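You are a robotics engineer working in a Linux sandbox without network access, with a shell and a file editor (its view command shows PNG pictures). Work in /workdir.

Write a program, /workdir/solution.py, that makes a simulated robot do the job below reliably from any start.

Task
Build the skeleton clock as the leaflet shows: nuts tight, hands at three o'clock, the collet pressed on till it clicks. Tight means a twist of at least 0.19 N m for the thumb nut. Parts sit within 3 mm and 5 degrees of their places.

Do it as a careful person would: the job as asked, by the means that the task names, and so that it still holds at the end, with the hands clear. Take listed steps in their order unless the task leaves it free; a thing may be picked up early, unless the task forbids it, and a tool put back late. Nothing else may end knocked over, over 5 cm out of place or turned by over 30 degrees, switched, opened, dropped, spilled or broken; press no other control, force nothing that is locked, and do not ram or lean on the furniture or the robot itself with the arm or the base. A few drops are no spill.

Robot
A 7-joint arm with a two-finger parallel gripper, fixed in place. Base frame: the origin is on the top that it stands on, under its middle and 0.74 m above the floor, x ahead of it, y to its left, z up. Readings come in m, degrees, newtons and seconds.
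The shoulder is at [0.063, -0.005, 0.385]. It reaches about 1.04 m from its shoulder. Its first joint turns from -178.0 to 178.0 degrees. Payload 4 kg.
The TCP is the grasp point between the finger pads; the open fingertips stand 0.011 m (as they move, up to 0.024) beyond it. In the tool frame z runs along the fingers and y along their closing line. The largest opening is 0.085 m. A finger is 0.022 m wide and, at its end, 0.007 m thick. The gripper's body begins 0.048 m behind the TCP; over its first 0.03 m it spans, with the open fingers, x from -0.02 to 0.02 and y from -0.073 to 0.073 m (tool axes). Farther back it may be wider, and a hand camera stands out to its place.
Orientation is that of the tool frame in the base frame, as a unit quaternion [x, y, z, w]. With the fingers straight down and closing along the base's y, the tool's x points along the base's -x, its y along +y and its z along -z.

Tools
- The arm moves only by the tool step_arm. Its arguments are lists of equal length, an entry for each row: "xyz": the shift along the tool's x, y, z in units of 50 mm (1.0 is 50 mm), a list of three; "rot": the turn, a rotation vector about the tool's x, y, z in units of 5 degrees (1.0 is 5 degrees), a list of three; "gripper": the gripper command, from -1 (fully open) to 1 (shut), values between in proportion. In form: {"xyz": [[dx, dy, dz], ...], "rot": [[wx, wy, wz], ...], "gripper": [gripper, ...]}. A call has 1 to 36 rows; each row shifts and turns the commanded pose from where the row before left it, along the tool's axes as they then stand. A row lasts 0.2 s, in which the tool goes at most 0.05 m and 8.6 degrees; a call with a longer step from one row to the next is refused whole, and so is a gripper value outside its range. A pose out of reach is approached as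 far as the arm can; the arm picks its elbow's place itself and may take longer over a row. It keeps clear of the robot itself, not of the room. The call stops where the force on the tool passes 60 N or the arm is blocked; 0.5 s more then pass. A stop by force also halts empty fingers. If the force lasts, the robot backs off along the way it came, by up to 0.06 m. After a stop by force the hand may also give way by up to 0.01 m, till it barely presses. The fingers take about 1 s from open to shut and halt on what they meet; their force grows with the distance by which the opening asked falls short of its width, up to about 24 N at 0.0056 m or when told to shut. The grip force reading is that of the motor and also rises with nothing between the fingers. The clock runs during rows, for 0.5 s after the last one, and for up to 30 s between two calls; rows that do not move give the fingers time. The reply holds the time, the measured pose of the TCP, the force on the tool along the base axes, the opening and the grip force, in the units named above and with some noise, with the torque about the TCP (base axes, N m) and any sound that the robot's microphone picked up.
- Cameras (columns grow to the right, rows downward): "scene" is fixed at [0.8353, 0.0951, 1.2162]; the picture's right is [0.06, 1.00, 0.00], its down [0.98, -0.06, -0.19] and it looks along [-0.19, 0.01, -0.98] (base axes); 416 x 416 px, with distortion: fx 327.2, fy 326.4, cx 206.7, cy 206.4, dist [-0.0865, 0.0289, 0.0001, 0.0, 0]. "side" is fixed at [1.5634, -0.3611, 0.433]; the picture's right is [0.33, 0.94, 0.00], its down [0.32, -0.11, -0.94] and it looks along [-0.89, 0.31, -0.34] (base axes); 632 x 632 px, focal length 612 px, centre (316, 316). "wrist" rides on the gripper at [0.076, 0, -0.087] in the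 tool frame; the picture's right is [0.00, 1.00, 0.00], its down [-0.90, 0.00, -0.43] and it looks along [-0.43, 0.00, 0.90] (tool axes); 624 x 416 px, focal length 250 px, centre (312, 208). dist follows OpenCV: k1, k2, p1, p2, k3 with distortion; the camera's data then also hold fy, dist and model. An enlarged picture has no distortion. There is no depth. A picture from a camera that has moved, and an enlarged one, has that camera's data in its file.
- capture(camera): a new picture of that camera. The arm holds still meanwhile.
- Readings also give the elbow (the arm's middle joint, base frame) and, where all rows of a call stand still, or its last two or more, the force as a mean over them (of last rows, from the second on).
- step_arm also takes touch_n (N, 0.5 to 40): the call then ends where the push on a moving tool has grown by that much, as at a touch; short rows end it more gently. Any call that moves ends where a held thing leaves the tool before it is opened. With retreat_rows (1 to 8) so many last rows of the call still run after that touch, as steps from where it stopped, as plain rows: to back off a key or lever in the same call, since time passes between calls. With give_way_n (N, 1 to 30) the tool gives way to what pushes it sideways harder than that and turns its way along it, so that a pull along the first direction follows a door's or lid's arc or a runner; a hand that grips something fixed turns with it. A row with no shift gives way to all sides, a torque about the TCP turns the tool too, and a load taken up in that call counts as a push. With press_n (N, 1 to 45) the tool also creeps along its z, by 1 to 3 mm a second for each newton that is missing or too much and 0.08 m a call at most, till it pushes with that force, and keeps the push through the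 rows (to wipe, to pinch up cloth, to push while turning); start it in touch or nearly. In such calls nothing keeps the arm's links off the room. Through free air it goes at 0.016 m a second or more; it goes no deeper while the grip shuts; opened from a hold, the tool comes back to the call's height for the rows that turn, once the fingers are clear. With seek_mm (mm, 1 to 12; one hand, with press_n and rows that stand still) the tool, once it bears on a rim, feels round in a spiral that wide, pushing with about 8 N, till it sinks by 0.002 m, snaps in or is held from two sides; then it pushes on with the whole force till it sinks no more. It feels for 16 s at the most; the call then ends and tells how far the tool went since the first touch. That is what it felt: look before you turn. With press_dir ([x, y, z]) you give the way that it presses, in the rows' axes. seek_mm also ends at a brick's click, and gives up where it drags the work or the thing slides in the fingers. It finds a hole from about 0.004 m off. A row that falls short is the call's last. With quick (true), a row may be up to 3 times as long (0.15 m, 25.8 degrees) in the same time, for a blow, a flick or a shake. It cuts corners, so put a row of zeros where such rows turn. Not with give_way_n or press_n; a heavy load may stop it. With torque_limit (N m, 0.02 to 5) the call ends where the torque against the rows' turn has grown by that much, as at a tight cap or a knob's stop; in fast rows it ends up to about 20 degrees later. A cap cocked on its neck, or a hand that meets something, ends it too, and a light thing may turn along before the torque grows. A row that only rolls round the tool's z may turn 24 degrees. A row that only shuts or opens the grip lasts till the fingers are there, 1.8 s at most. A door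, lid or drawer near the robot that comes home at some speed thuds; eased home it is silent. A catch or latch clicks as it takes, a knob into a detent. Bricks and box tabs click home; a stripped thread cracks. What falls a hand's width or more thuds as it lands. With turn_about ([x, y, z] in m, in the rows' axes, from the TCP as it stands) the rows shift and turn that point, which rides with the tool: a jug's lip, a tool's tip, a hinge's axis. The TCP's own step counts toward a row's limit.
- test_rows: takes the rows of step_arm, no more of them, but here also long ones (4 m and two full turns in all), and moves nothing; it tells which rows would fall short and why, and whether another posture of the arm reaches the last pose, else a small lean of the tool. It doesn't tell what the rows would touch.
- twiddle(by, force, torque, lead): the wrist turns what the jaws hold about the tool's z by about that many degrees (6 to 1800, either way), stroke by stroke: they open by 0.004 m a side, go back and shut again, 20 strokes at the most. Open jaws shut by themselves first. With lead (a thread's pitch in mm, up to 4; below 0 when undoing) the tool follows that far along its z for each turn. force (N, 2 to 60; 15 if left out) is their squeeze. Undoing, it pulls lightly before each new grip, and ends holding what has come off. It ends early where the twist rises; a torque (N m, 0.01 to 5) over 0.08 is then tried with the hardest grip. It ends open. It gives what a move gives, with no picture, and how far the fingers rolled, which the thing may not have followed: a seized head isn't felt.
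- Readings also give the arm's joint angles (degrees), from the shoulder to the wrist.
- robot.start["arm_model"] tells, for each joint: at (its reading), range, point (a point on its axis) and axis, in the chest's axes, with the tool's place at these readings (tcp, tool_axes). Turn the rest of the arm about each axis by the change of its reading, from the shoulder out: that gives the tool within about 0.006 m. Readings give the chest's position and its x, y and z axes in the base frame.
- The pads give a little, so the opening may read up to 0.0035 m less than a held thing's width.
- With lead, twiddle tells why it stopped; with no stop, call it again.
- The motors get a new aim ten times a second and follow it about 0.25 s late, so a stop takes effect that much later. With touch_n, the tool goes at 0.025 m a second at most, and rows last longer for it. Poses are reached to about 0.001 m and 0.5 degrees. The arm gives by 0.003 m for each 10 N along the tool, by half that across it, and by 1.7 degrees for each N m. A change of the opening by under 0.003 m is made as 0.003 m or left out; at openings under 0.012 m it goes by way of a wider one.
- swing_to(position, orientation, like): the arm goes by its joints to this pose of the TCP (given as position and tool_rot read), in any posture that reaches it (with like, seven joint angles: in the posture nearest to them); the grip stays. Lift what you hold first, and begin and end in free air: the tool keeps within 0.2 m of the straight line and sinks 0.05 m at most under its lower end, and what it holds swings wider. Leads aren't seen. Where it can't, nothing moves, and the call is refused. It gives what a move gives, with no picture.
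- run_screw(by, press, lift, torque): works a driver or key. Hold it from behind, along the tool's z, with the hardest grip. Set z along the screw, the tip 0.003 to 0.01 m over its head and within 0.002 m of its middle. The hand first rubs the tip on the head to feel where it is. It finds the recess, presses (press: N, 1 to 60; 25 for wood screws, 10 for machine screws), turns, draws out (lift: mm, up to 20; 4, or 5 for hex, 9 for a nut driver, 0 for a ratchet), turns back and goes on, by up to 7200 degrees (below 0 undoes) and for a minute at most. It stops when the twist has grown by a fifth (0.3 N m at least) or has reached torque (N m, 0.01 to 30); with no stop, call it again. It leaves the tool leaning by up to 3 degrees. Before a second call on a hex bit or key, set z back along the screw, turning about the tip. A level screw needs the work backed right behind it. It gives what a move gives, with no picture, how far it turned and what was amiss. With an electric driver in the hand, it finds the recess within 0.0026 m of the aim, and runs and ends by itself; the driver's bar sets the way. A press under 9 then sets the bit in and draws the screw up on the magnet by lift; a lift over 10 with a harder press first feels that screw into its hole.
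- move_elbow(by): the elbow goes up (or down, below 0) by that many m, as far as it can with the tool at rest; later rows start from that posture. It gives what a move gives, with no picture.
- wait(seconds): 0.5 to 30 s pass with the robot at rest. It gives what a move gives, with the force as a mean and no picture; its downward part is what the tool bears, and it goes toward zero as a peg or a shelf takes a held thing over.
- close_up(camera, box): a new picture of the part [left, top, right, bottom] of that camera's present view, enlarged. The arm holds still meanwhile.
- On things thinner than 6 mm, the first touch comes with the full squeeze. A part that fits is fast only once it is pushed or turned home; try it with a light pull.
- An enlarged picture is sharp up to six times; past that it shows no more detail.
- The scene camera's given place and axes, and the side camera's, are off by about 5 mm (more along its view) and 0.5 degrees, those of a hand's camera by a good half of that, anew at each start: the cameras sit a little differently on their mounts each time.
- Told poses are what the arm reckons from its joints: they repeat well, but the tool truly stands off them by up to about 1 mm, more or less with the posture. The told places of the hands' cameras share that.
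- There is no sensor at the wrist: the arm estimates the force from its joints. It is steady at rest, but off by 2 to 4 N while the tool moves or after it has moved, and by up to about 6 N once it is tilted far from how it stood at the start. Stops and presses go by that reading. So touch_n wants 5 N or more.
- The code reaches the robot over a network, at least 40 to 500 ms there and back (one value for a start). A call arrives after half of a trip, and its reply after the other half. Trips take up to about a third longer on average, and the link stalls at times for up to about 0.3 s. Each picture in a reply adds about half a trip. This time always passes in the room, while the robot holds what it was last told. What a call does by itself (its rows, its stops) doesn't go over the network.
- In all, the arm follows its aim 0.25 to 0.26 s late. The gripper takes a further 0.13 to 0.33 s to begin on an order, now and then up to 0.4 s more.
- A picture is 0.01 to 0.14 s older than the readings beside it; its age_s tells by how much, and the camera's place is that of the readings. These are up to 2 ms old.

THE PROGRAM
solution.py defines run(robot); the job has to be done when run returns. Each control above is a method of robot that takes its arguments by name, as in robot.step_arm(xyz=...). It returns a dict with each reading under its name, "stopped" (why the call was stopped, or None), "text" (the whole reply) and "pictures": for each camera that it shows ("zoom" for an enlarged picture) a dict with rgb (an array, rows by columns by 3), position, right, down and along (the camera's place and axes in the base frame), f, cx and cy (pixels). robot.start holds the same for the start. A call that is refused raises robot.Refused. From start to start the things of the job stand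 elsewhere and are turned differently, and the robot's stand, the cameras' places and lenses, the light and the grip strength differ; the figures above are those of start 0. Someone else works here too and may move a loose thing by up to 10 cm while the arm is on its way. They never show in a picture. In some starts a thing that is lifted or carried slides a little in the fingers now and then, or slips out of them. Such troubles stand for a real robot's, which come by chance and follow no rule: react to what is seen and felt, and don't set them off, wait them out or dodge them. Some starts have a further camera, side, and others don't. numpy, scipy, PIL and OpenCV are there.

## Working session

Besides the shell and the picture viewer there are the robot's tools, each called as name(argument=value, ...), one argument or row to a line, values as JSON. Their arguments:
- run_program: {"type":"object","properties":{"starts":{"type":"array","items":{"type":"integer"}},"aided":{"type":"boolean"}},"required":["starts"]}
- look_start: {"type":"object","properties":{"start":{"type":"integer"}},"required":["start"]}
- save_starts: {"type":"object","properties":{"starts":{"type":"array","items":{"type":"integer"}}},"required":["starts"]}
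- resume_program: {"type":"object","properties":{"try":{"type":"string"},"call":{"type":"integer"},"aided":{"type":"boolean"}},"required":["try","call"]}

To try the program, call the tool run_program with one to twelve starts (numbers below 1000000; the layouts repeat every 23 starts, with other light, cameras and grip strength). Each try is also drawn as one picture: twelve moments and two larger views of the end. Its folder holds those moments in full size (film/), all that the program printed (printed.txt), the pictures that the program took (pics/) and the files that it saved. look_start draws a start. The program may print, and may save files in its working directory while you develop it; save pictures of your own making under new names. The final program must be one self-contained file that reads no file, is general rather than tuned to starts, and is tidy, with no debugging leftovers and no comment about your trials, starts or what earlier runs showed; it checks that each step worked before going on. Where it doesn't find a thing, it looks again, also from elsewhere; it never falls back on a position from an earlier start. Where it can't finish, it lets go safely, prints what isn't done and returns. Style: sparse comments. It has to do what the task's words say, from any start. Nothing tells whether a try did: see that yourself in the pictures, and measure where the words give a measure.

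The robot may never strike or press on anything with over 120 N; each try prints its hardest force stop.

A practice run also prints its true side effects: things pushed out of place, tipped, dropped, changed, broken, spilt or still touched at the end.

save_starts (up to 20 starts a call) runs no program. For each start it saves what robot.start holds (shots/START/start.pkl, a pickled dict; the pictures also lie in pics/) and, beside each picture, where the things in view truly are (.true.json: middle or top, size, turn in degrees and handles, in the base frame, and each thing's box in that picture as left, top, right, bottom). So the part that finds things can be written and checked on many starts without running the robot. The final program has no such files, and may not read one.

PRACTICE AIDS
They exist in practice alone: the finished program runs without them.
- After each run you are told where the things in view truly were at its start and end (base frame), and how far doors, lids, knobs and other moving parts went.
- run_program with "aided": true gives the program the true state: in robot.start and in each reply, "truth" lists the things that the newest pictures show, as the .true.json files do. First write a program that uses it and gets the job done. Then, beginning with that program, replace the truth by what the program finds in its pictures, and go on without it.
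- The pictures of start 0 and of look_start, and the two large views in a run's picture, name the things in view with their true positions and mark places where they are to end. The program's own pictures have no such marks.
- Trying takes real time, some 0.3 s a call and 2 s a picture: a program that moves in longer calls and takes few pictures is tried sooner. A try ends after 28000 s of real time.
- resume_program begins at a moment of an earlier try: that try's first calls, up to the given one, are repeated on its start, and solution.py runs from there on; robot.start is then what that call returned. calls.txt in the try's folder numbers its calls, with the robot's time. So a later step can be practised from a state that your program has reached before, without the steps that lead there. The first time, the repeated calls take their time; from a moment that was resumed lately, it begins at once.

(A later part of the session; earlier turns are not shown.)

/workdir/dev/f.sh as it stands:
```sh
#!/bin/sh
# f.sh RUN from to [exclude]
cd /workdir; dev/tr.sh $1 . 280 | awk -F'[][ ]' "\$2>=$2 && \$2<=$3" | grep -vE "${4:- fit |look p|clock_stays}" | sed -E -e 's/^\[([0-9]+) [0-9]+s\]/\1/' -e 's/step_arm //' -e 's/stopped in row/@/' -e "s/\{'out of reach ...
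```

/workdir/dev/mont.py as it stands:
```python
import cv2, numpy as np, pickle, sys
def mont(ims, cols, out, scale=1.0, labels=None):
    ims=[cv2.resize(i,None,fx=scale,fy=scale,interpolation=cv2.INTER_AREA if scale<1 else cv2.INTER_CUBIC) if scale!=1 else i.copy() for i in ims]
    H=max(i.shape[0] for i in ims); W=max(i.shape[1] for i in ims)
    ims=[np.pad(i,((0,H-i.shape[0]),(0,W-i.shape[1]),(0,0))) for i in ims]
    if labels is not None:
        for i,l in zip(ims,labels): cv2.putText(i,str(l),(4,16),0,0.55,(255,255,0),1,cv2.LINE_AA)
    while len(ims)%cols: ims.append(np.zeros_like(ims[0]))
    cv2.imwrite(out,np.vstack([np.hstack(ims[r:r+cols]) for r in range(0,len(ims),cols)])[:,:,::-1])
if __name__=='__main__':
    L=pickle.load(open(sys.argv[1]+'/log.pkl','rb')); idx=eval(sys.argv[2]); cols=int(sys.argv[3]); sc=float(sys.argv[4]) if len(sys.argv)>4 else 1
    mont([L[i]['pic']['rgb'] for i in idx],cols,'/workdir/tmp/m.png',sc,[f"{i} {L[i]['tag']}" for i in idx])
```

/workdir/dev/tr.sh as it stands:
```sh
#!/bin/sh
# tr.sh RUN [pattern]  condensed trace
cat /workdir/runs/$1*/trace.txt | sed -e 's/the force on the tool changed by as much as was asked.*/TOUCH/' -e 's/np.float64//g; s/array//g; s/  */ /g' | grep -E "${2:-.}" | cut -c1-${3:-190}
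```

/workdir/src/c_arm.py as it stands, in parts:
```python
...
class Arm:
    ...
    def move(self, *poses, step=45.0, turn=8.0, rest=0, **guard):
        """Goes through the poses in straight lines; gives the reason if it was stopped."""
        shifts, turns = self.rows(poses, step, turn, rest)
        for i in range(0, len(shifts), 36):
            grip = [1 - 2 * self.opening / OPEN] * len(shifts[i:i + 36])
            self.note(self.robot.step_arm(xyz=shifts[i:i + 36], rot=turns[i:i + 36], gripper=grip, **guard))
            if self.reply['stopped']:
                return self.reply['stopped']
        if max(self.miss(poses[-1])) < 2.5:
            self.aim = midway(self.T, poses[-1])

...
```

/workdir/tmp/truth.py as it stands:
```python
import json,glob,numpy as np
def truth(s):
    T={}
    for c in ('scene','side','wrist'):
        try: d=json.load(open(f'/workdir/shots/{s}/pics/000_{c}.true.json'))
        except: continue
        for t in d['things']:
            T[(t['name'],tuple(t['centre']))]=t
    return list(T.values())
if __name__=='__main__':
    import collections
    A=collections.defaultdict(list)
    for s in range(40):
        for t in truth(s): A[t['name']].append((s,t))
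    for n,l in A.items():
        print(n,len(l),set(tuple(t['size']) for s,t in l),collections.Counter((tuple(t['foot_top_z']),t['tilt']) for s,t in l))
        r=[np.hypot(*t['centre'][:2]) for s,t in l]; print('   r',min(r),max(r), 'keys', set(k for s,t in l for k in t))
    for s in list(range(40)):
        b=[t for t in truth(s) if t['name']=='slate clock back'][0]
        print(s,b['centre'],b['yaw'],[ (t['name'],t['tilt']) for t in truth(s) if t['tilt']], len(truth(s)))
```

```bash
cd /workdir; head -c 29000 src/f_job.py
```

```text
# ---------------------------------------------------------------- the job

MISREADINGS = (ValueError, IndexError, cv2.error)
TIGHT = 0.2  # N m
LANDING = {'nut': 6.0, 'collet': 1.5}


class Job(Bench):
    ATTEMPTS = 24

    @property
    def left(self):
        return STEPS[sum(thing.fitted for thing in self.things):]

    def offset(self, thing, step):
        return inv(self.slate.T @ step.seat) @ thing.T

    def on_pin(self, thing, step):
        offset = self.offset(thing, step)
        return flat(offset[:, 3]) < 2.2 and lean(offset) < 5 and -4 < offset[2, 3] < 8

    def seated(self, thing, step):
        offset = self.offset(thing, step)
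        turned = thing.shape.period == 360 and abs(yaw(offset)) > 3.5
        return self.on_pin(thing, step) and abs(offset[2, 3]) < 2.8 and not turned

    # -- picking up

    def choose_grasp(self, thing, step):
        """A grasp that takes the thing to its seat, or else to a place where it can be taken better."""
        spots, heading = self.free_spots(thing), polar(self.arm.T)[3]
        for snug in (False, True):
            room = self.room(thing, snug)
            grasp = plan(thing, ways_for(thing, self.slate.T @ step.seat, spots, room), room, heading)
            if grasp:
                return grasp
        grasp = plan(thing, [Way(partial(rests, spots, None), detour=1)], room, heading, source=grabs)
        if grasp is None:
            self.bumps, self.barred = [], []
            raise Setback(f'no way to take the {thing.name}')
        return grasp

    def examine(self, thing, step, pictures):
        """Takes a last look from where the fingers set out; gives the grasp."""
        grasp = self.choose_grasp(thing, step)
        above = grasp.tool @ grasp.retreat(25)
        if all(parallax(thing.middle, picture.T, above @ MOUNT) < 18 for picture in pictures):
            pictures.append(self.view(thing.middle, thing.shape.radius + 30, unlike=above @ MOUNT))
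        self.arm.opening = min(grasp.opening + 13, OPEN)
        self.travel(above)
        pictures.append(self.look(thing.middle, thing.shape.radius + 18))
        T = triangulate(pictures, thing.shape, thing.T)
        if merit(pictures, thing.name, T) < 1:
            raise Setback(f'the views of the {thing.name} disagree')
        thing.T, thing.doubt = T, 0.3
        return self.choose_grasp(thing, step)

    def take(self, grasp):
        arm, thing = self.arm, grasp.thing
        near = grasp.tool @ grasp.retreat(6)
        if arm.miss(near)[1] > 20:
            self.travel(grasp.tool @ grasp.retreat(25))
        arm.opening = grasp.opening
        arm.move(near, step=20, rest=2)
        arm.settle(near, 0.6)
        if arm.move(grasp.tool, step=5, rest=1, touch_n=9) and arm.miss(grasp.tool)[0] > 2:
            self.bumps.append(carry(arm.T, [(0, y * (arm.width / 2 + 3), fingertip(arm.width)) for y in (-1, 1)]))
            arm.move(near, step=15)
            raise Setback(f'the fingers met something beside the {thing.name}')
        arm.settle(grasp.tool, 0.7)
        arm.grip(0)
        if not (grasp.hold.width - 5 if grasp.hold.depth else 2) < arm.width < grasp.hold.width + 2.5:
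            arm.grip(max(grasp.opening, min(arm.width + PLAY, OPEN)))
            arm.move(near, step=15)
            raise Setback(f'the fingers missed the {thing.name}')
        grasp.held = squared(inv(arm.T) @ thing.T, grasp.hold)
        self.grasp = grasp

    def lift(self):
        thing = self.grasp.thing
        if lean(thing.T) < 7 and thing.name != 'plate' and self.support(thing.middle) == TRAY_TOP and not thing.moved:
            self.things.append(Thing('peg', levelled(thing.T), 0.5))
        thing.moved = True
        self.arm.shift(z=22, step=8)
        self.check_grip()

    def look_at_held(self):
        shape = self.grasp.thing.shape
        return self.look(carry(self.arm.T @ self.grasp.held, shape.middle), shape.radius + 20)

    def gauge(self, picture):
        """Measures how the held thing sits between the fingers; tells whether that is plain."""
        grasp, arm, shape = self.grasp, self.arm, self.grasp.thing.shape
        point, down = carry(grasp.held, grasp.hold.point), -arm.T[2, :3] * (1, 0, 1)

        def slid(slide, pivot, roll):
            return arm.T @ at(*point + slide * down) @ ry(pivot) @ rx(roll) @ at(*-point) @ grasp.held

        ways = [(slide, pivot, 0) for slide in range(-4, 15, 2) for pivot in range(-20, 21, 4)]
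        if grasp.hold.normal is not None:
            ways += [(0, pivot, roll) for pivot in range(-12, 13, 4) for roll in range(-40, 41, 4)]
        coarse = picture.scaled(arm.T[:3, 3], 1.0)
        ways.sort(key=lambda way: -likeness(coarse, shape, slid(*way), 0).max())
        T = fit([picture], shape, slid(0, 0, 0), freedom((0.5, 0.5, 1.0), (0.7, 3, 1), arm.T), 0.8)
        steady = norm(carry(T, shape.middle) - carry(slid(0, 0, 0), shape.middle)) < 1.5
        options = [(rate([picture], shape, T) * (1.2 if steady else 1.04), T)]
        for way in ways[:3]:
            free = freedom((1, 0.5, 2), (4 if way[2] else 0.7, 5, 1), arm.T)
            T = fit([picture], shape, slid(*way), free, 1.2)
            options.append((rate([picture], shape, T), T))
        score, T = max(options, key=itemgetter(0))
        grasp.thing.T, grasp.held = T, inv(arm.T) @ T
        return score > 0.7 * plain(grasp.thing.name)

    # -- putting down

    def release(self):
        grasp, arm = self.grasp, self.arm
        self.check_grip()
        grasp.thing.T, grasp.thing.doubt, self.grasp = arm.T @ grasp.held, 1.5, None
        if arm.opening < grasp.opening:
            arm.grip(grasp.opening)
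        arm.move(arm.aim @ grasp.retreat(25), step=12, rest=2)

    def set_down(self):
        """Stands the held thing on a free spot, or else back where it came from."""
        grasp, arm, thing = self.grasp, self.arm, self.grasp.thing
        if grasp.goal is None:
            spots = self.free_spots(thing)
            for slant in (0, 22, -22, 55, -55, 90, -90, None):
                if grasp.goal is None:
                    grasp.goal = best_goal(grasp, Way(partial(rests, spots, slant)), self.room(thing))[1]
        goal, grasp.goal = grasp.origin if grasp.goal is None else grasp.goal, None
        self.travel(at(z=35) @ goal @ inv(grasp.held))
        self.gauge(self.look_at_held())
        tool = goal @ inv(grasp.held)
        if self.room(thing).clear(tool, grasp.boxes, 0.05) and reachable(tool):
            arm.settle(at(z=25) @ tool, 0.7)
        bears = arm.lower(55)
        self.check_grip()
        thing.T = arm.T @ grasp.held
        if not bears or thing.T[2, 3] > goal[2, 3] + 10 and grasp.tries < 4:
            grasp.tries += 1
            self.spots = self.spots[flat(self.spots[:, :3] - thing.middle) > 40]
            raise Setback(f'no rest for the {thing.name} here')
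        self.release()

    def align(self, step):
        """Brings the held thing just over its pins; tells whether it can go down there."""
        grasp, arm, thing = self.grasp, self.arm, self.grasp.thing
        spin = rz(yaw(inv(self.slate.T @ step.seat) @ grasp.goal))

        def hover(height):
            return self.slate.T @ at(z=height - step.seat[2, 3]) @ step.seat @ spin @ inv(grasp.held)

        def fits():
            T = hover(step.seat[2, 3])
            upright = 180 - lean(T) < MOST_TILT[thing.name] + 4
            return upright and reachable(T) and self.room(thing).clear(T, hand_boxes(arm.width, grasp.opening), 0.05)

        self.travel(hover(130))
        high = self.look()
        if not grasp.doubted and not self.clock_stays(high, self.landmark.T):
            grasp.doubted, self.slate.doubt = True, 1.0
            raise Setback('the slate seems to have moved')
        if not (self.gauge(high) and fits()):
            return False
        arm.move(hover(130), hover(step.top + 6), step=15, rest=3)
        self.check_grip()
        if not (self.gauge(self.look_at_held()) and fits()):
            return False
        arm.settle(hover(step.top + 3))
        return True

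    def insert(self, step):
        """Lowers the held thing down its pins as far as it goes by itself."""
        grasp, arm, thing = self.grasp, self.arm, self.grasp.thing
        rest = LANDING.get(thing.name, 0)

        def left():
            self.check_grip()
            return (inv(self.slate.T @ step.seat) @ arm.T @ grasp.held)[:3, 3] - rest * UP

        slack = min(6, 0.4 * (step.top - step.seat[2, 3] - rest))
        for enough in (2, slack, slack):
            if flat(left()) > 4.7:
                break
            arm.lower(left()[2] + 1.5)
            if left()[2] < enough:
                return
            arm.seek()
        grasp.tries, self.slate.doubt = grasp.tries + 1, 1.0
        arm.shift(z=max(step.top + 8 - step.seat[2, 3] - rest - left()[2], 0), step=10)
        raise Setback(f'the {thing.name} did not go down')

    def tighten(self):
        """Runs the nut down its thread till the twist rises, then turns it tight; tells whether it did."""
        arm, twist = self.arm, 0
        for _ in range(5):
            arm.straighten()
            twist = arm.twiddle(1800, 0.25)
            if arm.reply['stopped']:
                break
        return twist > 0 and max(twist, arm.twiddle(45, 0.32)) >= TIGHT

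    def press(self, thing):
        """Presses the collet on with the shut fingertips; tells whether it clicked."""
        arm = self.arm
        top = carry(thing.T, (0, 0, COLLET_TOP))
        arm.opening = 0
        above = tool_at(top + (fingertip(0) + 6) * UP, azimuth(top) + polar(arm.T)[3], 0)
        self.travel(above)
        arm.settle(above)
        arm.lower(14, step=2)
        clicked = any(arm.press(force) for force in (16, 26, 36))
        arm.opening = 40
        arm.shift(z=30, step=12, rest=2)
        return clicked

    def confirm(self, thing, step):
        """Looks whether the thing sits at its place."""
        thing.doubt = 1.5
        picture = self.look(thing.middle, thing.shape.radius + 20)
        seat = self.slate.T @ step.seat @ rz(yaw(self.offset(thing, step)))
        options = []
        for T, trust in ((thing.T, 1.0), (seat, 1.06), (at(z=7) @ seat, 0.95)):
            T = fit([picture], thing.shape, T, freedom((0.4, 0.4, 0.15), (0.5, 0.5, 5)), 0.8)
            options.append((trust * rate([picture], thing.shape, T), T))
        score, thing.T = max(options, key=itemgetter(0))
        return score > 0.7 * plain(thing.name) and self.seated(thing, step)

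    def fasten(self, thing, step):
        """Finishes a part that is on its pin and lets go."""
        fast = self.tighten() if thing.name == 'nut' else True
        if self.grasp:
            self.release()
        if thing.name == 'collet':
            fast = self.press(thing) or thing.trouble > 1
        if self.confirm(thing, step) and fast:
            self.accept(thing)
        else:
            self.slate.doubt = 1.0

    def accept(self, thing):
        thing.fitted, thing.doubt = True, 0.3
        self.bumps, self.barred = [], []

    # -- the steps

    def review(self, pictures):
        """Takes back the steps of the hands if these have been knocked."""
        for step in STEPS[:-len(self.left)][::-1]:
            if not step.name.endswith('hand'):
                break
            hand = next(thing for thing in self.things if thing.name == step.name and thing.fitted)
            hand.T = fit(pictures, hand.shape, hand.T, UPRIGHT)
            if rate(pictures, hand.shape, hand.T) > plain(hand.name) and self.seated(hand, step):
                break
            hand.fitted, hand.doubt = False, 15.0

    def advance(self):
        """Makes one go at the next step."""
        if self.slate is None or self.spots is None:
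            self.survey()
        if self.slate.doubt:
            self.review(self.calibrate())
        step = self.left[0]
        if self.grasp is None:
            if self.missing and self.surveys < 2:
                self.survey()
            thing, pictures = self.find(step.name, carry(self.slate.T, step.seat[:3, 3]))
            if self.seated(thing, step) and thing.name not in LANDING:
                return self.accept(thing)
            if thing.name == 'collet' and self.on_pin(thing, step):
                return self.fasten(thing, step)
            self.take(self.examine(thing, step, pictures))
            if thing.name == 'nut' and self.on_pin(thing, step):
                return self.fasten(thing, step)
            self.lift()
        grasp = self.grasp
        if not grasp.aside and (grasp.thing.name != step.name or grasp.tries > 1 or not self.align(step)):
            grasp.aside, grasp.goal = True, None
        if grasp.aside:
            self.set_down()
            grasp.thing.trouble = 0
        else:
            self.insert(step)
            self.fasten(grasp.thing, step)

    def build(self):
        goes = Counter()
        with suppress(Missing):
            while self.left and goes[len(self.left)] < self.ATTEMPTS:
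                goes[len(self.left)] += 1
                with suppress(Setback, self.arm.robot.Refused, *MISREADINGS):
                    self.advance()

    def stand_back(self):
        for _ in range(5):
            with suppress(Setback, self.arm.robot.Refused):
                if self.grasp:
                    self.grasp.goal = None
                    self.set_down()
                self.travel(from_polar(azimuth(self.arm.T[:, 3]), 330, 380))
                return
```

```bash
cd /workdir; tail -c +29001 src/f_job.py; cat src/z_run.py; cat dev/tail.py; cat dev/build.sh
```

```text
def run(robot):
    job = Job(robot)
    job.build()
    job.stand_back()
    if job.left:
        print('Not done:', ', '.join(step.name for step in job.left))


# ---- development hooks
import pickle as _pk, time as _tm, os as _os, json as _js, traceback as _tb
np.set_printoptions(precision=1, suppress=True, linewidth=200)
_OPT=_js.load(open('/workdir/dev/opt.json')); _LOG=[]; _N=[0]; _T=[0.0]; _F=open('trace.txt','w',buffering=1)
def _say(*a): print(f'[{_N[0]} {_T[0]:.0f}s]',*a,file=_F)
class _Proxy:
    def __init__(s,r): s._r=r; s.start=r.start; s.Refused=r.Refused
    def __getattr__(s,k):
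        f=getattr(s._r,k)
        def g(**kw):
            _N[0]+=1
            try: o=f(**kw)
            except Exception as e: _say('REFUSED',k,e); raise
            _T[0]=o.get('time_s',_T[0]); ex={a:b for a,b in kw.items() if a not in('xyz','rot','gripper','box')}
            if k!='close_up':
                skip=('time_s','position','tool_rot','ft_force','moment','grip_width','grip_force','joint angles','elbow','chest position','chest axes','text','pictures','stopped','truth','mean force',"joints allow a turn about the tool's z of")
                _say('   ',k,len(kw.get('xyz',())),ex or '',*((np.array(o['position'])*1000,'F',np.array(o['ft_force']),'w %.1f'%(o['grip_width']*1000),np.round(o['joint angles']).astype(int)) if 'position' in o else ()),o.get('stopped') or '',{a:b for a,b in o.items() if a not in skip} or '')
            if o.get('heard'): _say('SOUND',o['heard'])
            return o
        return g
_taken=Picture.taken.__func__
def _tk(cls,shot): p=_taken(cls,shot); p.n=_N[0]; return p
Picture.taken=classmethod(_tk)
_fit=fit
def fit(pictures,shape,T,free,*a,**k):
    R=_fit(pictures,shape,T,free,*a,**k); import sys as _s; who=_s._getframe(1).f_code.co_name
    if who!='likeliest':
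        name=[n for n,s in SHAPES.items() if s is shape][0]; sc=[rate([p],shape,R) for p in pictures]
        _say('fit',who,name,'#%d'%len(_LOG),R[:3,3],'yaw %.1f lean %.1f'%(yaw(R),lean(R)),'moved',R[:3,3]-T[:3,3],'%.1f'%norm(rotvec(inv(T)@R)),'score',' '.join('%.2f'%x for x in sc))
        _LOG.append(dict(who=who,name=name,T0=T,T=R,pics=[(getattr(p,'n',-1),p.T,p.f,p.centre,[([n for n,s in SHAPES.items() if s is b][:1] or round(b.blocks[0][1][0]*-2),W) for b,W in p.blockers]) for p in pictures]))
    return R
def _wrap(name,after=None,before=None):
    f=getattr(Job,name)
    def g(self,*a,**k):
        if before: before(self,*a)
        t0=_tm.process_time(); r=f(self,*a,**k)
        if after: after(self,r,_tm.process_time()-t0,*a)
        return r
    setattr(Job,name,g)
def _dump(self):
    r=self.arm.robot; self.arm.robot=None; rep=self.arm.reply; self.arm.reply={k:v for k,v in rep.items() if k!='pictures'}
    st=dict(self.__dict__); st['arm']=dict(self.arm.__dict__); d=lambda L:[{k:v for k,v in t.__dict__.items() if k!='shape'} for t in L]
    st['things']=d(self.things); st['mirages']=d(self.mirages); st['slate']=self.things.index(self.slate); st['grasp']=None
    _pk.dump(st,open(f'state_{_N[0]}.pkl','wb')); self.arm.robot=r; self.arm.reply=rep; _pk.dump(_LOG,open('fits.pkl','wb'))
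def _save(self):
    step=self.left[0]
    if self.slate and not self.grasp: _dump(self)
_wrap('advance',before=_save)
_adv=Job.advance
def _advance(s):
    try: return _adv(s)
    except MISREADINGS: _say('Error',_tb.format_exc()); raise
Job.advance=_advance
_wrap('clock_stays',lambda s,r,t,p,T:_say('clock_stays',r,*['%.2f'%search(p,s.landmark.shape,[T],k,0.4)[0][0] for k in (2,40)]))
_disc=discover
def discover(picture,names,cells,surplus,fallen=False):
    t=_tm.process_time(); r=_disc(picture,names,cells,surplus,fallen)
    if names: _say('discover %.0fs'%(_tm.process_time()-t),'fallen' if fallen else '',' '.join(f'{n}:{sc:.2f}'+('/%d'%lean(T) if lean(T)>5 else '')+('@%d,%d'%tuple(T[:2,3]) if fallen else '') for sc,n,T in r),'MISSING %s'%list((Counter(names)-Counter(n for _,n,_ in r)).elements()) if len(r)<len(names) else '')
    return r
_wrap('calibrate',lambda s,r,t:_say('seating',s.arm.seating[:3,3],rotvec(s.arm.seating)*10,'drift',s.drift[:2,3]))
_wrap('identify',lambda s,r,t,th:_say('identified %.0fs'%t,th.name,th.T[:3,3],'lean %.0f'%lean(th.T),'%.2f'%rate(r,th.shape,th.T),len(r)))
_wrap('choose_grasp',lambda s,r,t,*a:_say('grasp %.1fs cost %.1f'%(t,r.cost),polar(r.tool),'->',polar(r.goal@inv(r.held)),'hold at',carry(r.held,r.hold.point)-(0,0,fingertip(r.hold.width)),'ASIDE' if r.aside else ''))
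_g=Job.gauge
def _gauge(s,p):
    h=s.grasp.held; r=_g(s,p); g=s.grasp; d=carry(g.held,g.hold.point)-carry(h,g.hold.point); w=rotvec(g.held@inv(h))
    _say('gauged',g.thing.name,d,w,'%.2f'%rate([p],g.thing.shape,g.thing.T),'SLID' if norm(d)>1.5 or norm(w)>3 else '','' if r else 'UNSURE'); return r
Job.gauge=_gauge
_wrap('release',before=lambda s,*a:_say('release at',(inv(s.slate.T)@s.arm.T@s.grasp.held)[:3,3]))
_wrap('confirm',lambda s,r,t,th,st:_say('confirm',th.name,'OK' if r else 'NOT',s.offset(th,st)[:3,3],'yaw %.1f lean %.1f'%(yaw(s.offset(th,st)),lean(s.offset(th,st)))))
_lk=Arm.look
def _look(s,*a):
    p=_lk(s,*a); _keep(p); _say('    look p%d f %.0f'%(p.n,p.f)); return p
Arm.look=_look
def _keep(p): p.n=_N[0]; _pk.dump((p.rgb,p.f,p.centre,p.T),open(f'v{p.n}.pkl','wb'))
_ov=Arm.overview
def _overview(s,*a):
    p=_ov(s,*a); _keep(p); _say('overview p%d'%p.n); return p
Arm.overview=_overview
_si=Setback.__init__
def _sb(self,*a): _say('SETBACK',*a); Exception.__init__(self,*a)
Setback.__init__=_sb
def _load(robot,path):
    st=_pk.load(open(path,'rb')); job=Job(robot); a=st.pop('arm'); a['robot']=robot; job.arm.__dict__.update(a); job.arm.note(robot.start)
    def mk(d): t=Thing(d['name'],d['T']); t.__dict__.update(d); return t
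    job.__dict__.update(st); job.things=[mk(d) for d in st['things']]; job.mirages=[mk(d) for d in st['mirages']]; job.slate=job.things[st['slate']]; _N[0]=int(path.split('_')[-1][:-4]); return job
_run=run
def run(robot):
    robot=_Proxy(robot); STEPS[:]=[s for s in STEPS if s.name not in _OPT.get('skip',()) and s.name in _OPT.get('only',KIT)]
    if 'nuts' in _OPT:
        _k=int(abs(robot.start['position'][0])*1e4)%4; _nuts=[s for s in STEPS if s.name=='nut']; _drop=[id(s) for s in (_nuts[_k:]+_nuts[:_k])[_OPT['nuts']:]]; STEPS[:]=[s for s in STEPS if id(s) not in _drop]
    try:
        if _OPT.get('script'): exec(open(_OPT["script"]).read(),{**globals(),"robot":robot})
        elif _OPT.get('state'):
            job=_load(robot,_OPT['state'])
            job.ATTEMPTS=_OPT.get('attempts',24); STEPS[:]=STEPS[:_OPT.get('until')]; job.build(); _say('LEFT',[s.name for s in job.left]); job.stand_back()
        else: Job.ATTEMPTS=_OPT.get('attempts',24); STEPS[:]=STEPS[:_OPT.get('until')]; _run(robot)
    except BaseException: _say(_tb.format_exc()); print(_tb.format_exc()[-300:])
    _pk.dump(_LOG,open('fits.pkl','wb')); import resource as _rs; _say('END cpu %.0f mem %.0f'%(_tm.process_time(),_rs.getrusage(0).ru_maxrss/1024))
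#!/bin/sh
# build.sh '{"state":...}'  -> development build;  build.sh final -> plain build
cd /workdir; cat src/[a-z]_*.py > solution.py
if [ "$1" != final ]; then cat dev/tail.py >> solution.py; echo "${1:-{\}}" > dev/opt.json; fi
python3 -c "import ast;ast.parse(open('solution.py').read())"; wc -l solution.py
```

```bash
cd /workdir; ls runs | tail -30 | tr '\n' ' '; echo; for d in runs/02[6-9]_* runs/03*; do [ -f $d/trace.txt ] && awk -v d=$(basename $d) '/step_arm/{p2=p1;p1=last;last=$0} /SETBACK.*slipped/{s=$0; gsub(/.*SETBACK the /,"",s); gsub(/ slipped out/,"",s); a=p1; b=last; sub(/ F .*/,"",a); sub(/ F .*/,"",b); gsub(/ +/," ",a); gsub(/ +/," ",b); print d, s, "|", substr(a,1,60), "->", substr(b,1,80)}' $d/trace.txt; done | sed 's/step_arm//g' | cut -c1-170
```

```text
029_start27 029_start6 029_start8 029_start9 030_start12 030_start16 030_start19 030_start27 030_start34 030_start40 030_start45 030_start82 031_start12 031_start27 031_start34 031_start36 031_start38 031_start44 031_start56 031_start82 032_start100 032_start101 032_start102 032_start103 032_start104 032_start105 032_start106 032_start107 032_start108 032_start109 
027_start24 collet | [451 1008s]  1 [578.7 88.2 33.9] -> [452 1009s]  3 [579.2 89. 54.8]
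027_start25 anchor | [256 626s]  3 [743.1 32.8 91.8] -> [258 632s]  36 [640.7 -13.8 190.5]
027_start36 pillar | [116 267s]  3 [ 166.5 -349.5 67.4] -> [117 269s]  26 [ 281.1 -350.9 175.7]
027_start38 brass gear | [294 690s]  3 [784.9 96.1 85.3] -> [295 692s]  12 [692.8 69.8 184.7]
027_start38 ring | [415 1017s]  3 [765.6 298.9 58.7] -> [416 1019s]  18 [749.2 240.4 177.8]
028_start44 escape gear | [310 698s]  3 [ 774.5 -114.1 82.1] -> [311 699s]  14 [ 773.8 -113.7 89.3]
028_start44 nut | [556 1800s]  3 [ 281.7 -551.6 58. ] -> [557 1801s]  16 {'touch_n': 8} [ 282.6 -552.4 55.5]
028_start44 nut | [641 1996s]  16 {'touch_n': 8} [ 156.6 -546.8 46.7] -> [642 1998s]  12 {'touch_n': 8} [ 156.3 -547.1 46.8]
028_start56 nut | [269 545s]  3 [ 331.9 -230.8 57.4] -> [270 546s]  13 [ 377.2 -202.1 156.3]
028_start56 nut | [309 838s]  3 [ 440.6 -315.1 56.8] -> [310 840s]  16 [ 491.9 -226.7 156.9]
028_start56 nut | [319 858s]  3 [ 415.9 -373.1 57.9] -> [320 858s]  18 [ 416. -373.2 66. ]
028_start56 nut | [362 1144s]  3 [ 357.5 -198. 57.4] -> [363 1147s]  18 [ 261.1 -517.8 99.4]
028_start56 nut | [426 1560s]  5 {'touch_n': 9} [ 670.9 -126.7 92.4] -> [427 1561s]  1 [ 671.1 -126.5 92.7]
028_start59 copper gear | [153 326s]  3 [659.4 96.2 86.1] -> [154 328s]  13 [622.8 33.4 184.8]
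029_start16 anchor | [217 451s]  3 [750.4 118.5 91.1] -> [218 452s]  16 [731.8 106.4 191. ]
029_start27 bell | [255 549s]  3 [ 305.6 -369.5 75.4] -> [256 550s]  18 [ 305.8 -369.3 172.1]
030_start12 escape gear | [212 409s]  3 [807.9 306.3 82.6] -> [213 410s]  21 [793.3 279.5 193.9]
030_start16 minute hand | [353 908s]  1 [871.3 158.2 37.8] -> [354 910s]  3 [870.9 158.2 59.5]
030_start19 plate | [265 520s]  3 [ 272.9 -270.9 65.6] -> [266 521s]  17 [ 347.1 -251.6 150.9]
030_start27 escape gear | [176 335s]  3 [694.9 -50.5 83. ] -> [177 337s]  12 [657.1 -57.6 190. ]
030_start45 ring | [269 688s]  3 [733.9 310.3 59.4] -> [270 690s]  20 [730.9 286.7 158.7]
030_start82 bell | [252 486s]  3 [ 640.7 -174. 67.6] -> [253 488s]  16 [ 626.1 -145.4 176.3]
030_start82 nut | [292 587s]  1 [ 472.8 -262.8 36. ] -> [293 588s]  3 [ 473.1 -263. 57.9]
031_start34 pillar | [119 276s]  3 [ 129.7 -375.6 68.6] -> [120 278s]  33 [ 220.9 -341.2 116.6]
031_start34 barrel | [156 371s]  1 [591.9 164.9 63.5] -> [157 373s]  3 [592. 165.5 85.9]
031_start34 bell | [313 744s]  14 [ 491.2 -160.8 205.3] -> [315 747s]  16 [529.6 -33.1 205.8]
031_start36 pillar | [89 201s]  3 [ 235.5 -103. 50.3] -> [90 203s]  33 [ 235.4 -103.2 120. ]
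031_start38 brass gear | [142 338s]  3 [784.7 96.6 84.9] -> [143 339s]  17 [785.2 96.7 87.4]
031_start38 escape gear | [175 412s]  3 [634.4 148.6 80.8] -> [176 414s]  16 [624.7 129.2 150.1]
031_start44 pillar | [98 233s]  11 {'touch_n': 8} [ 663.1 -197.2 102.2] -> [99 234s]  10 {'touch_n': 8} [ 663.5 -196.7 102.5]
031_start44 anchor | [211 470s]  3 [817.7 76.5 91.1] -> [212 472s]  31 [754. 20.6 130.1]
031_start44 bell | [266 596s]  3 [ 345.5 -460.5 75.9] -> [267 600s]  31 [ 412.1 -268.2 115.7]
031_start44 bell | [279 625s]  3 [ 394.2 -284.4 82.6] -> [280 627s]  18 [ 400.8 -264.4 115.3]
031_start56 anchor | [203 411s]  3 [787. 95.9 92.6] -> [204 411s]  32 [787.2 95.9 94.7]
031_start82 hour hand | [320 864s]  16 {'touch_n': 8} [597.4 372.6 38.2] -> [321 865s]  12 {'touch_n': 8} [597.5 372.7 37.8]
032_start101 barrel | [107 220s]  3 [609.2 102.8 85.7] -> [108 222s]  23 [607.3 77.9 124.7]
032_start101 plate | [214 414s]  3 [ 277.9 -344.3 63.6] -> [215 418s]  28 [ 420. -258.4 91.3]
032_start102 pillar | [89 193s]  3 [ 219.5 -168.2 77.7] -> [90 200s]  36 [ 667.4 -129.6 176.7]
032_start103 bell | [268 639s]  3 [ 342. -397.4 76.2] -> [269 640s]  31 [ 357.5 -384.5 116.1]
032_start104 nut | [362 1361s]  4 {'press_n': 8, 'seek_mm': 4, 'press_d -> [363 1362s]  3 {'touch_n': 8} [427.8 -50.8 103.6]
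032_start104 nut | [411 1550s]  4 {'press_n': 8, 'seek_mm': 4, 'press_d -> [412 1552s]  4 {'touch_n': 8} [425.9 -51.5 103. ]
032_start105 nut | [469 1554s]  3 [636.4 -74.8 123.7] -> [470 1556s]  5 {'touch_n': 8} [636.4 -74.7 113.5]
032_start106 barrel | [113 229s]  3 [593.2 163.7 85. ] -> [114 231s]  22 [581.9 68.4 140.4]
032_start106 nut | [412 1600s]  3 [ 169. -449.7 48.1] -> [413 1603s]  36 [ 264.8 -378.9 96.4]
032_start106 nut | [430 1643s]  3 [627.1 -98.3 123.2] -> [431 1644s]  5 {'touch_n': 8} [628.1 -98.1 113.8]
032_start107 copper gear | [127 298s]  3 [731. 167.1 85.7] -> [128 300s]  19 [708.9 131.2 124.9]
032_start107 bell | [259 621s]  36 [498.8 82.9 140.6] -> [260 623s]  6 [515.7 108.8 174.8]
```

```bash
cd /workdir; dev/f.sh 032_start105 464 482 'fit ' 210; echo; dev/f.sh 032_start106 426 440 'fit ' 210; echo; dev/f.sh 032_start104 356 366 'fit ' 210
```

```text
464 look p464 f 250
464 clock_stays True 0.74 0.74
464 gauged nut [-0.1 0.4 0.2] [ 0.2 1.5 -0. ] 0.55 
465 7 [638.5 -75.8 112. ] F [-1.2 0.9 -0.2] w 24.8 [-15 57 -15 73 15 53 -10] 
466 look p466 f 808
466 gauged nut [ 0.7 0.7 14.8] [ 0.1 -3.7 0. ] 0.76 SLID 
467 3 [637.3 -75.3 123.6] F [0.4 0.5 0.7] w 24.8 [-15 54 -14 78 16 48 -11] 
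468 3 [636.5 -74.9 123.9] F [0.3 0.2 1.2] w 24.8 [-15 54 -14 78 16 48 -11] 
469 3 [636.4 -74.8 123.7] F [0.3 0.4 1.3] w 24.8 [-15 54 -14 78 16 48 -11] 
470 5 T [636.4 -74.7 113.5] F [ 0.6 -0.5 0.5] w 24.8 [-15 55 -14 78 16 47 -11] 
471 twiddle 0 {'by': 1800, 'force': 15, 'torque': 0.25, 'lead': 1.0} [636.6 -74.9 110.1] F [ 1.2 -1.5 1.4] w 0.0 [-12 54 -8 78 9 46 -16] the grip shut on nothing {'fingers rolled': 190.0, 'strokes': 2}
471 release at [ 57.8 -79.7 68.7]
471 SETBACK the nut slipped out
471 STEP nut cpu 243
472 12 [ 476.9 -135.9 205.1] F [-0.4 -1.7 -1.3] w 40.0 [-27 33 -12 104 10 44 5] 
473 look p473 f 341
474 16 [507.5 -6.2 204.6] F [ 1.7 -2.2 0.6] w 40.0 [ 3 33 5 103 -3 45 -66] 
475 look p475 f 340
476 15 [445.8 -33.3 190.5] F [ 0.7 -3. 1.7] w 40.0 [-13 24 -10 129 17 14 -16] 
477 look p477 f 339
478 15 [502.5 -69.9 204.6] F [ 0.2 0. -0.1] w 40.0 [-33 39 -36 102 29 50 43] 
479 look p479 f 339
480 move_elbow 0 {'by': 0.2} [502.3 -69.7 204.4] F [ 0.9 -0.5 0.8] w 40.0 [-23 35 -21 102 16 46 55] OOR 'row 1'}
481 16 [493.5 63.6 204.4] F [-0.5 0.6 0.7] w 40.0 [ 7 32 -2 105 2 43 -15] 
482 look p482 f 340

426 look p426 f 250
426 clock_stays True 0.85 0.85
426 gauged nut [ 0.1 -0. 0.6] [-0. 0.1 0. ] 0.56 
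427 7 [628.2 -97.2 111.8] F [-0.9 0.2 -1.6] w 24.8 [-11 54 -2 77 2 48 8] 
428 look p428 f 814
428 gauged nut [-0.2 -0.6 14.6] [ 0.1 -2.5 0. ] 0.78 SLID 
429 3 [626.7 -97.4 123.6] F [ 0. -1.3 -3.1] w 24.8 [-12 52 -2 81 2 44 8] 
430 3 [627.1 -98.3 123.2] F [ 0. -1.1 -2.5] w 24.8 [-12 52 -2 81 2 45 8] 
431 5 T [628.1 -98.1 113.8] F [-0.9 -0.6 -1. ] w 24.8 [-12 53 -2 81 2 44 8] 
432 twiddle 0 {'by': 1800, 'force': 15, 'torque': 0.25, 'lead': 1.0} [628.5 -96.6 110.1] F [-0.3 -0.7 -2. ] w 0.0 [-8 53 3 81 -4 44 -8] the grip shut on nothing {'heard': 'thud', 'fingers rolled': 200.0, 'strok
432 SOUND thud
432 release at [ 60. -79.9 68.9]
432 SETBACK the nut slipped out
432 STEP nut cpu 252
433 12 [ 473.8 -137.5 203.4] F [ 0.1 0.4 -2. ] w 40.0 [-20 32 -1 105 1 43 13] 
434 look p434 f 339
435 16 [505.7 -7.2 203.8] F [-0.4 -0.7 -1.5] w 40.0 [ 10 33 17 104 -13 45 -57] 
436 look p436 f 339
437 15 [443.8 -34. 191. ] F [-1.3 -0.1 -1. ] w 40.0 [ -7 24 -2 129 4 14 -4] 
438 look p438 f 339
439 15 [500.5 -70.8 204.1] F [ 1.1 -2.2 -1.6] w 40.0 [-26 35 -24 102 19 46 52] 
440 look p440 f 339

356 8 [424.7 -50. 113.3] F [-1.1 -0.9 0.4] w 24.9 [-11 39 -6 120 12 24 24] 
357 look p357 f 814
357 gauged nut [ 0. -0. -0.2] [-0.2 -1.2 0. ] 0.70 
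358 3 [424.7 -50. 110.4] F [-0.9 -0.8 -1.2] w 24.9 [-12 39 -6 121 12 21 25] 
359 3 [424.6 -51. 110.3] F [-1. -1. -1.6] w 24.9 [-12 39 -6 121 12 22 25] 
360 5 T [424.5 -51.1 107.6] F [-1.5 -0.9 0.5] w 24.9 [-12 39 -6 121 12 21 25] @ 3: TOUCH
361 4 T [424.7 -51.1 107.5] F [-0.2 -1.7 0.5] w 24.9 [-12 39 -6 121 12 21 25] @ 3: TOUCH
362 4 {'press_n': 8, 'seek_mm': 4, 'press_dir': [0.015050388171091564, -0.002386281284908373, 0.999883888997882]} [427.8 -50.8 103.8] F [-2.1 0.4 8.9] w 24.9 [-12 40 -6 121 12 21 25] {'the tool went since the f
363 3 T [427.8 -50.8 103.6] F [-3.4 0.5 15.9] w 24.9 [-12 40 -6 121 12 21 25] 
364 twiddle 0 {'by': 1800, 'force': 15, 'torque': 0.25, 'lead': 1.0} [417.1 -51.3 104.1] F [-2.9 -0.9 -2.1] w 0.0 [ 0 39 12 123 -20 21 -24] the grip shut on nothing {'fingers rolled': 260.0, 'strokes': 2}
364 release at [-61.4 96.5 75.8]
364 SETBACK the nut slipped out
364 STEP nut cpu 415
365 15 [ 461.3 -123.8 205. ] F [-1.3 -0.6 -1. ] w 40.1 [-13 30 6 108 -5 42 18] 
366 look p366 f 339
```

```bash
cd /workdir; grep -h "rack" runs/032_start10*/trace.txt | cut -c1-170 | head -30; echo; grep -h "identified.*plate\|fit triangulate plate" runs/032_start105/trace.txt | cut -c1-150 | head; cat dev/lib.py
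```

```text
[43 134s] fit refresh rack #270 [ 249.8 -272.8    0. ] yaw 44.8 lean 0.0 moved [-3.3 -1.9  0. ] 0.0 score 0.48
[60 176s] fit refresh rack #288 [ 264.2 -260.1    0. ] yaw 45.3 lean 0.0 moved [-2.8 -2.3 -0. ] 0.5 score 0.77
[26 78s] fit refresh rack #252 [ 265.1 -328.4    0. ] yaw 44.8 lean 0.0 moved [-1.2 -2.5  0. ] 0.5 score 0.62
[44 110s] fit refresh rack #285 [ 228.1 -297.8   -0. ] yaw 46.8 lean 0.0 moved [ 0.5  4.8 -0. ] 0.1 score 0.84
[26 84s] fit refresh rack #348 [ 254.  -266.8    0. ] yaw 45.4 lean 0.0 moved [-2.8 -1.5  0. ] 0.9 score 0.62
[27 78s] fit refresh rack #348 [ 235.6 -221.3    0. ] yaw 47.5 lean 0.0 moved [-2.  -4.2  0. ] 2.7 score 0.48
[45 106s] fit refresh rack #368 [ 227.8 -224.4    0. ] yaw 44.6 lean 0.0 moved [-1.7 -1.3  0. ] 0.2 score 0.82
[25 78s] fit refresh rack #349 [ 241.2 -250.3    0. ] yaw 42.4 lean 0.0 moved [-6.7 -1.7  0. ] 2.3 score 0.71
[42 106s] fit refresh rack #272 [ 244. -280.    0.] yaw 44.3 lean 0.0 moved [-5.8 -4.1  0. ] 0.1 score 0.67
[24 85s] fit refresh rack #269 [ 352.6 -170.     0. ] yaw 43.6 lean 0.0 moved [ 2.9  1.3 -0. ] 1.2 score 0.25
[64 166s] fit refresh rack #305 [ 336.6 -189.     0. ] yaw 45.1 lean 0.0 moved [-1.2 -0.8 -0. ] 0.3 score 0.81
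[24 80s] fit refresh rack #252 [ 257.  -264.7   -0. ] yaw 45.0 lean 0.0 moved [-0.4  0.3 -0. ] 0.2 score 0.56
[48 122s] fit refresh rack #273 [ 262.6 -258.5   -0. ] yaw 44.8 lean 0.0 moved [ 2.   0.9 -0. ] 0.1 score 0.93
[24 80s] fit refresh rack #269 [ 674.2 -254.8    0. ] yaw 137.4 lean 0.0 moved [-1.5 -0.9 -0. ] 2.7 score 0.58
[63 154s] fit refresh rack #307 [ 684.9 -229.8    0. ] yaw 135.4 lean 0.0 moved [ 0.1 -0.3 -0. ] 0.8 score 0.86

[209 446s] identified 3s plate [ 261.7 -258.2   21. ] lean 0 1.01 1
[211 453s] fit triangulate plate #606 [ 261.5 -258.6   19.8] yaw 44.9 lean 0.2 moved [-0.3 -0.4 -1.2] 0.2 score 1.01 1.00
[211 453s] fit triangulate plate #607 [ 261.5 -258.6   19.8] yaw 45.0 lean 0.0 moved [-0.  0.  0.] 0.0 score 1.01 1.00
import glob as _g, pickle, sys, time, json
for _f in sorted(_g.glob('/workdir/src/[a-y]_*.py')): exec(compile(open(_f).read(),_f,'exec'))
sys.path[:0]=['/workdir/dev','/workdir/tmp']
from mont import mont
from truth import truth
np.set_printoptions(precision=2, suppress=True, linewidth=170)
KIND={'slate clock back':'slate','clock pillar':'pillar','spring barrel':'barrel','large copper gear':'copper gear','small brass gear':'brass gear','steel escape gear':'escape gear','pallet anchor':'anchor','pierced clock plate':'plate','clock bell':'bell','thumb nut':'nut','chapter ring':'ring','hour hand':'hour hand','minute hand':'minute hand'}
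OFF={'slate':(0,38),'plate':(0,5),'anchor':(0,-8),'hour hand':(0,15.5),'minute hand':(0,26.5)}
def true_poses(s):
    out=[]
    for t in truth(s):
        k=KIND.get(t['name'],t['name']); o=OFF.get(k,(0,0))
        out.append((k,at(t['centre'][0]*1000,t['centre'][1]*1000,t['foot_top_z'][0]*1000)@rz(t['yaw'])@at(-o[0],-o[1]),t['tilt']))
    return out
def draw(pic,items,zoom=1,around=None,half=None,gamma=0.7):
    rgb=pic.rgb; c=np.zeros(2)
    if around is not None:
        h=int(half*pic.f/pic.depth(around)); c=np.round(pic.project(around)).astype(int)-h; rgb=window(rgb,c,(2*h,2*h)); zoom=zoom/(2*h)
    im=cv2.resize(rgb,None,fx=zoom,fy=zoom,interpolation=cv2.INTER_CUBIC); im=(255*(im/255.)**gamma).astype(np.uint8)
    for sh,T in items:
        X,uv,n=pic.outline(sh,T)
        for p,q in zip((uv-c+.5)*zoom-.5,n):
            t=np.array([q[1],-q[0]])*1.0; cv2.line(im,tuple(((p-t)*16).astype(int)),tuple(((p+t)*16).astype(int)),(255,0,255),1,cv2.LINE_AA,4)
    return im
def oldlog(run):
    L=pickle.load(open(f'/workdir/runs/{run}/log.pkl','rb')); return L,[Picture.taken(l['pic']) for l in L]
def picfile(run,n):
    f=_g.glob(f'/workdir/runs/{run}*/pics/{n:03d}_zoom.png')[0]; return f
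def shot(run,n):
    f=picfile(run,n); j=json.load(open(f[:-3]+'json')); j['rgb']=np.ascontiguousarray(cv2.imread(f)[:,:,::-1]); return Picture.taken(j)
def mosaics(run):
    ns=sorted(int(f.split('/')[-1].split('_')[0]) for f in _g.glob(f'/workdir/runs/{run}*/pics/*_zoom.json'))
    ns=[n for n in ns if cv2.imread(picfile(run,n)).shape[1]==416] if len(ns)<40 else [n for n in ns[:12] if cv2.imread(picfile(run,n)).shape[1]==416]
    return stitched([shot(run,n) for n in ns[:9]])
def fits(run): return pickle.load(open(_g.glob(f'/workdir/runs/{run}*/fits.pkl')[0],'rb'))
def fitpics(run,e,src=None):
    out=[]
    for n,T,f,c,bl in e['pics']:
        try: p=shot(run,n)
        except IndexError: p=shot(src,n)
        p.T=T; p.blockers=[(SHAPES[b[0]] if isinstance(b,list) else finger_shape(abs(b)),W) for b,W in bl]; out.append(p)
    return out

def pic(run,n):
    return Picture(*pickle.load(open(_g.glob(f'/workdir/runs/{run}*/v{n}.pkl')[0],'rb')))
def fitpics(run,e):
    out=[]
    for n,T,f,c,bl in e['pics']:
        p=pic(run,n); p.T=T; p.blockers=[(SHAPES[b[0]] if isinstance(b,list) else finger_shape(abs(b)),W) for b,W in bl]; out.append(p)
    return out
def rect(p,T,half,k=12):
    g=(np.indices((2*half*k,)*2).transpose(2,1,0)+.5)/k-half; g[...,1]*=-1
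    uv=p.project(carry(T,np.dstack([g,0*g[...,0]]).reshape(-1,3))).reshape(*g.shape)
    return cv2.remap(p.rgb,np.float32(uv),None,cv2.INTER_CUBIC)
from types import SimpleNamespace as NS
def loadjob(run,n):
    st=pickle.load(open(_g.glob(f'/workdir/runs/{run}*/state_{n}.pkl')[0],'rb')); job=Job.__new__(Job); a=st.pop('arm'); job.__dict__.update(st); job.arm=Arm.__new__(Arm); job.arm.__dict__.update(a)
    def mk(d): t=Thing(d['name'],d['T']); t.__dict__.update(d); return t
    job.things=[mk(d) for d in st['things']]; job.mirages=[mk(d) for d in st['mirages']]; job.slate=job.things[st['slate']]
    job.barred=[]
    if job.spots.shape[1]==4: job.spots=np.c_[job.spots,200+0*job.spots[:,0]]
    return job
```

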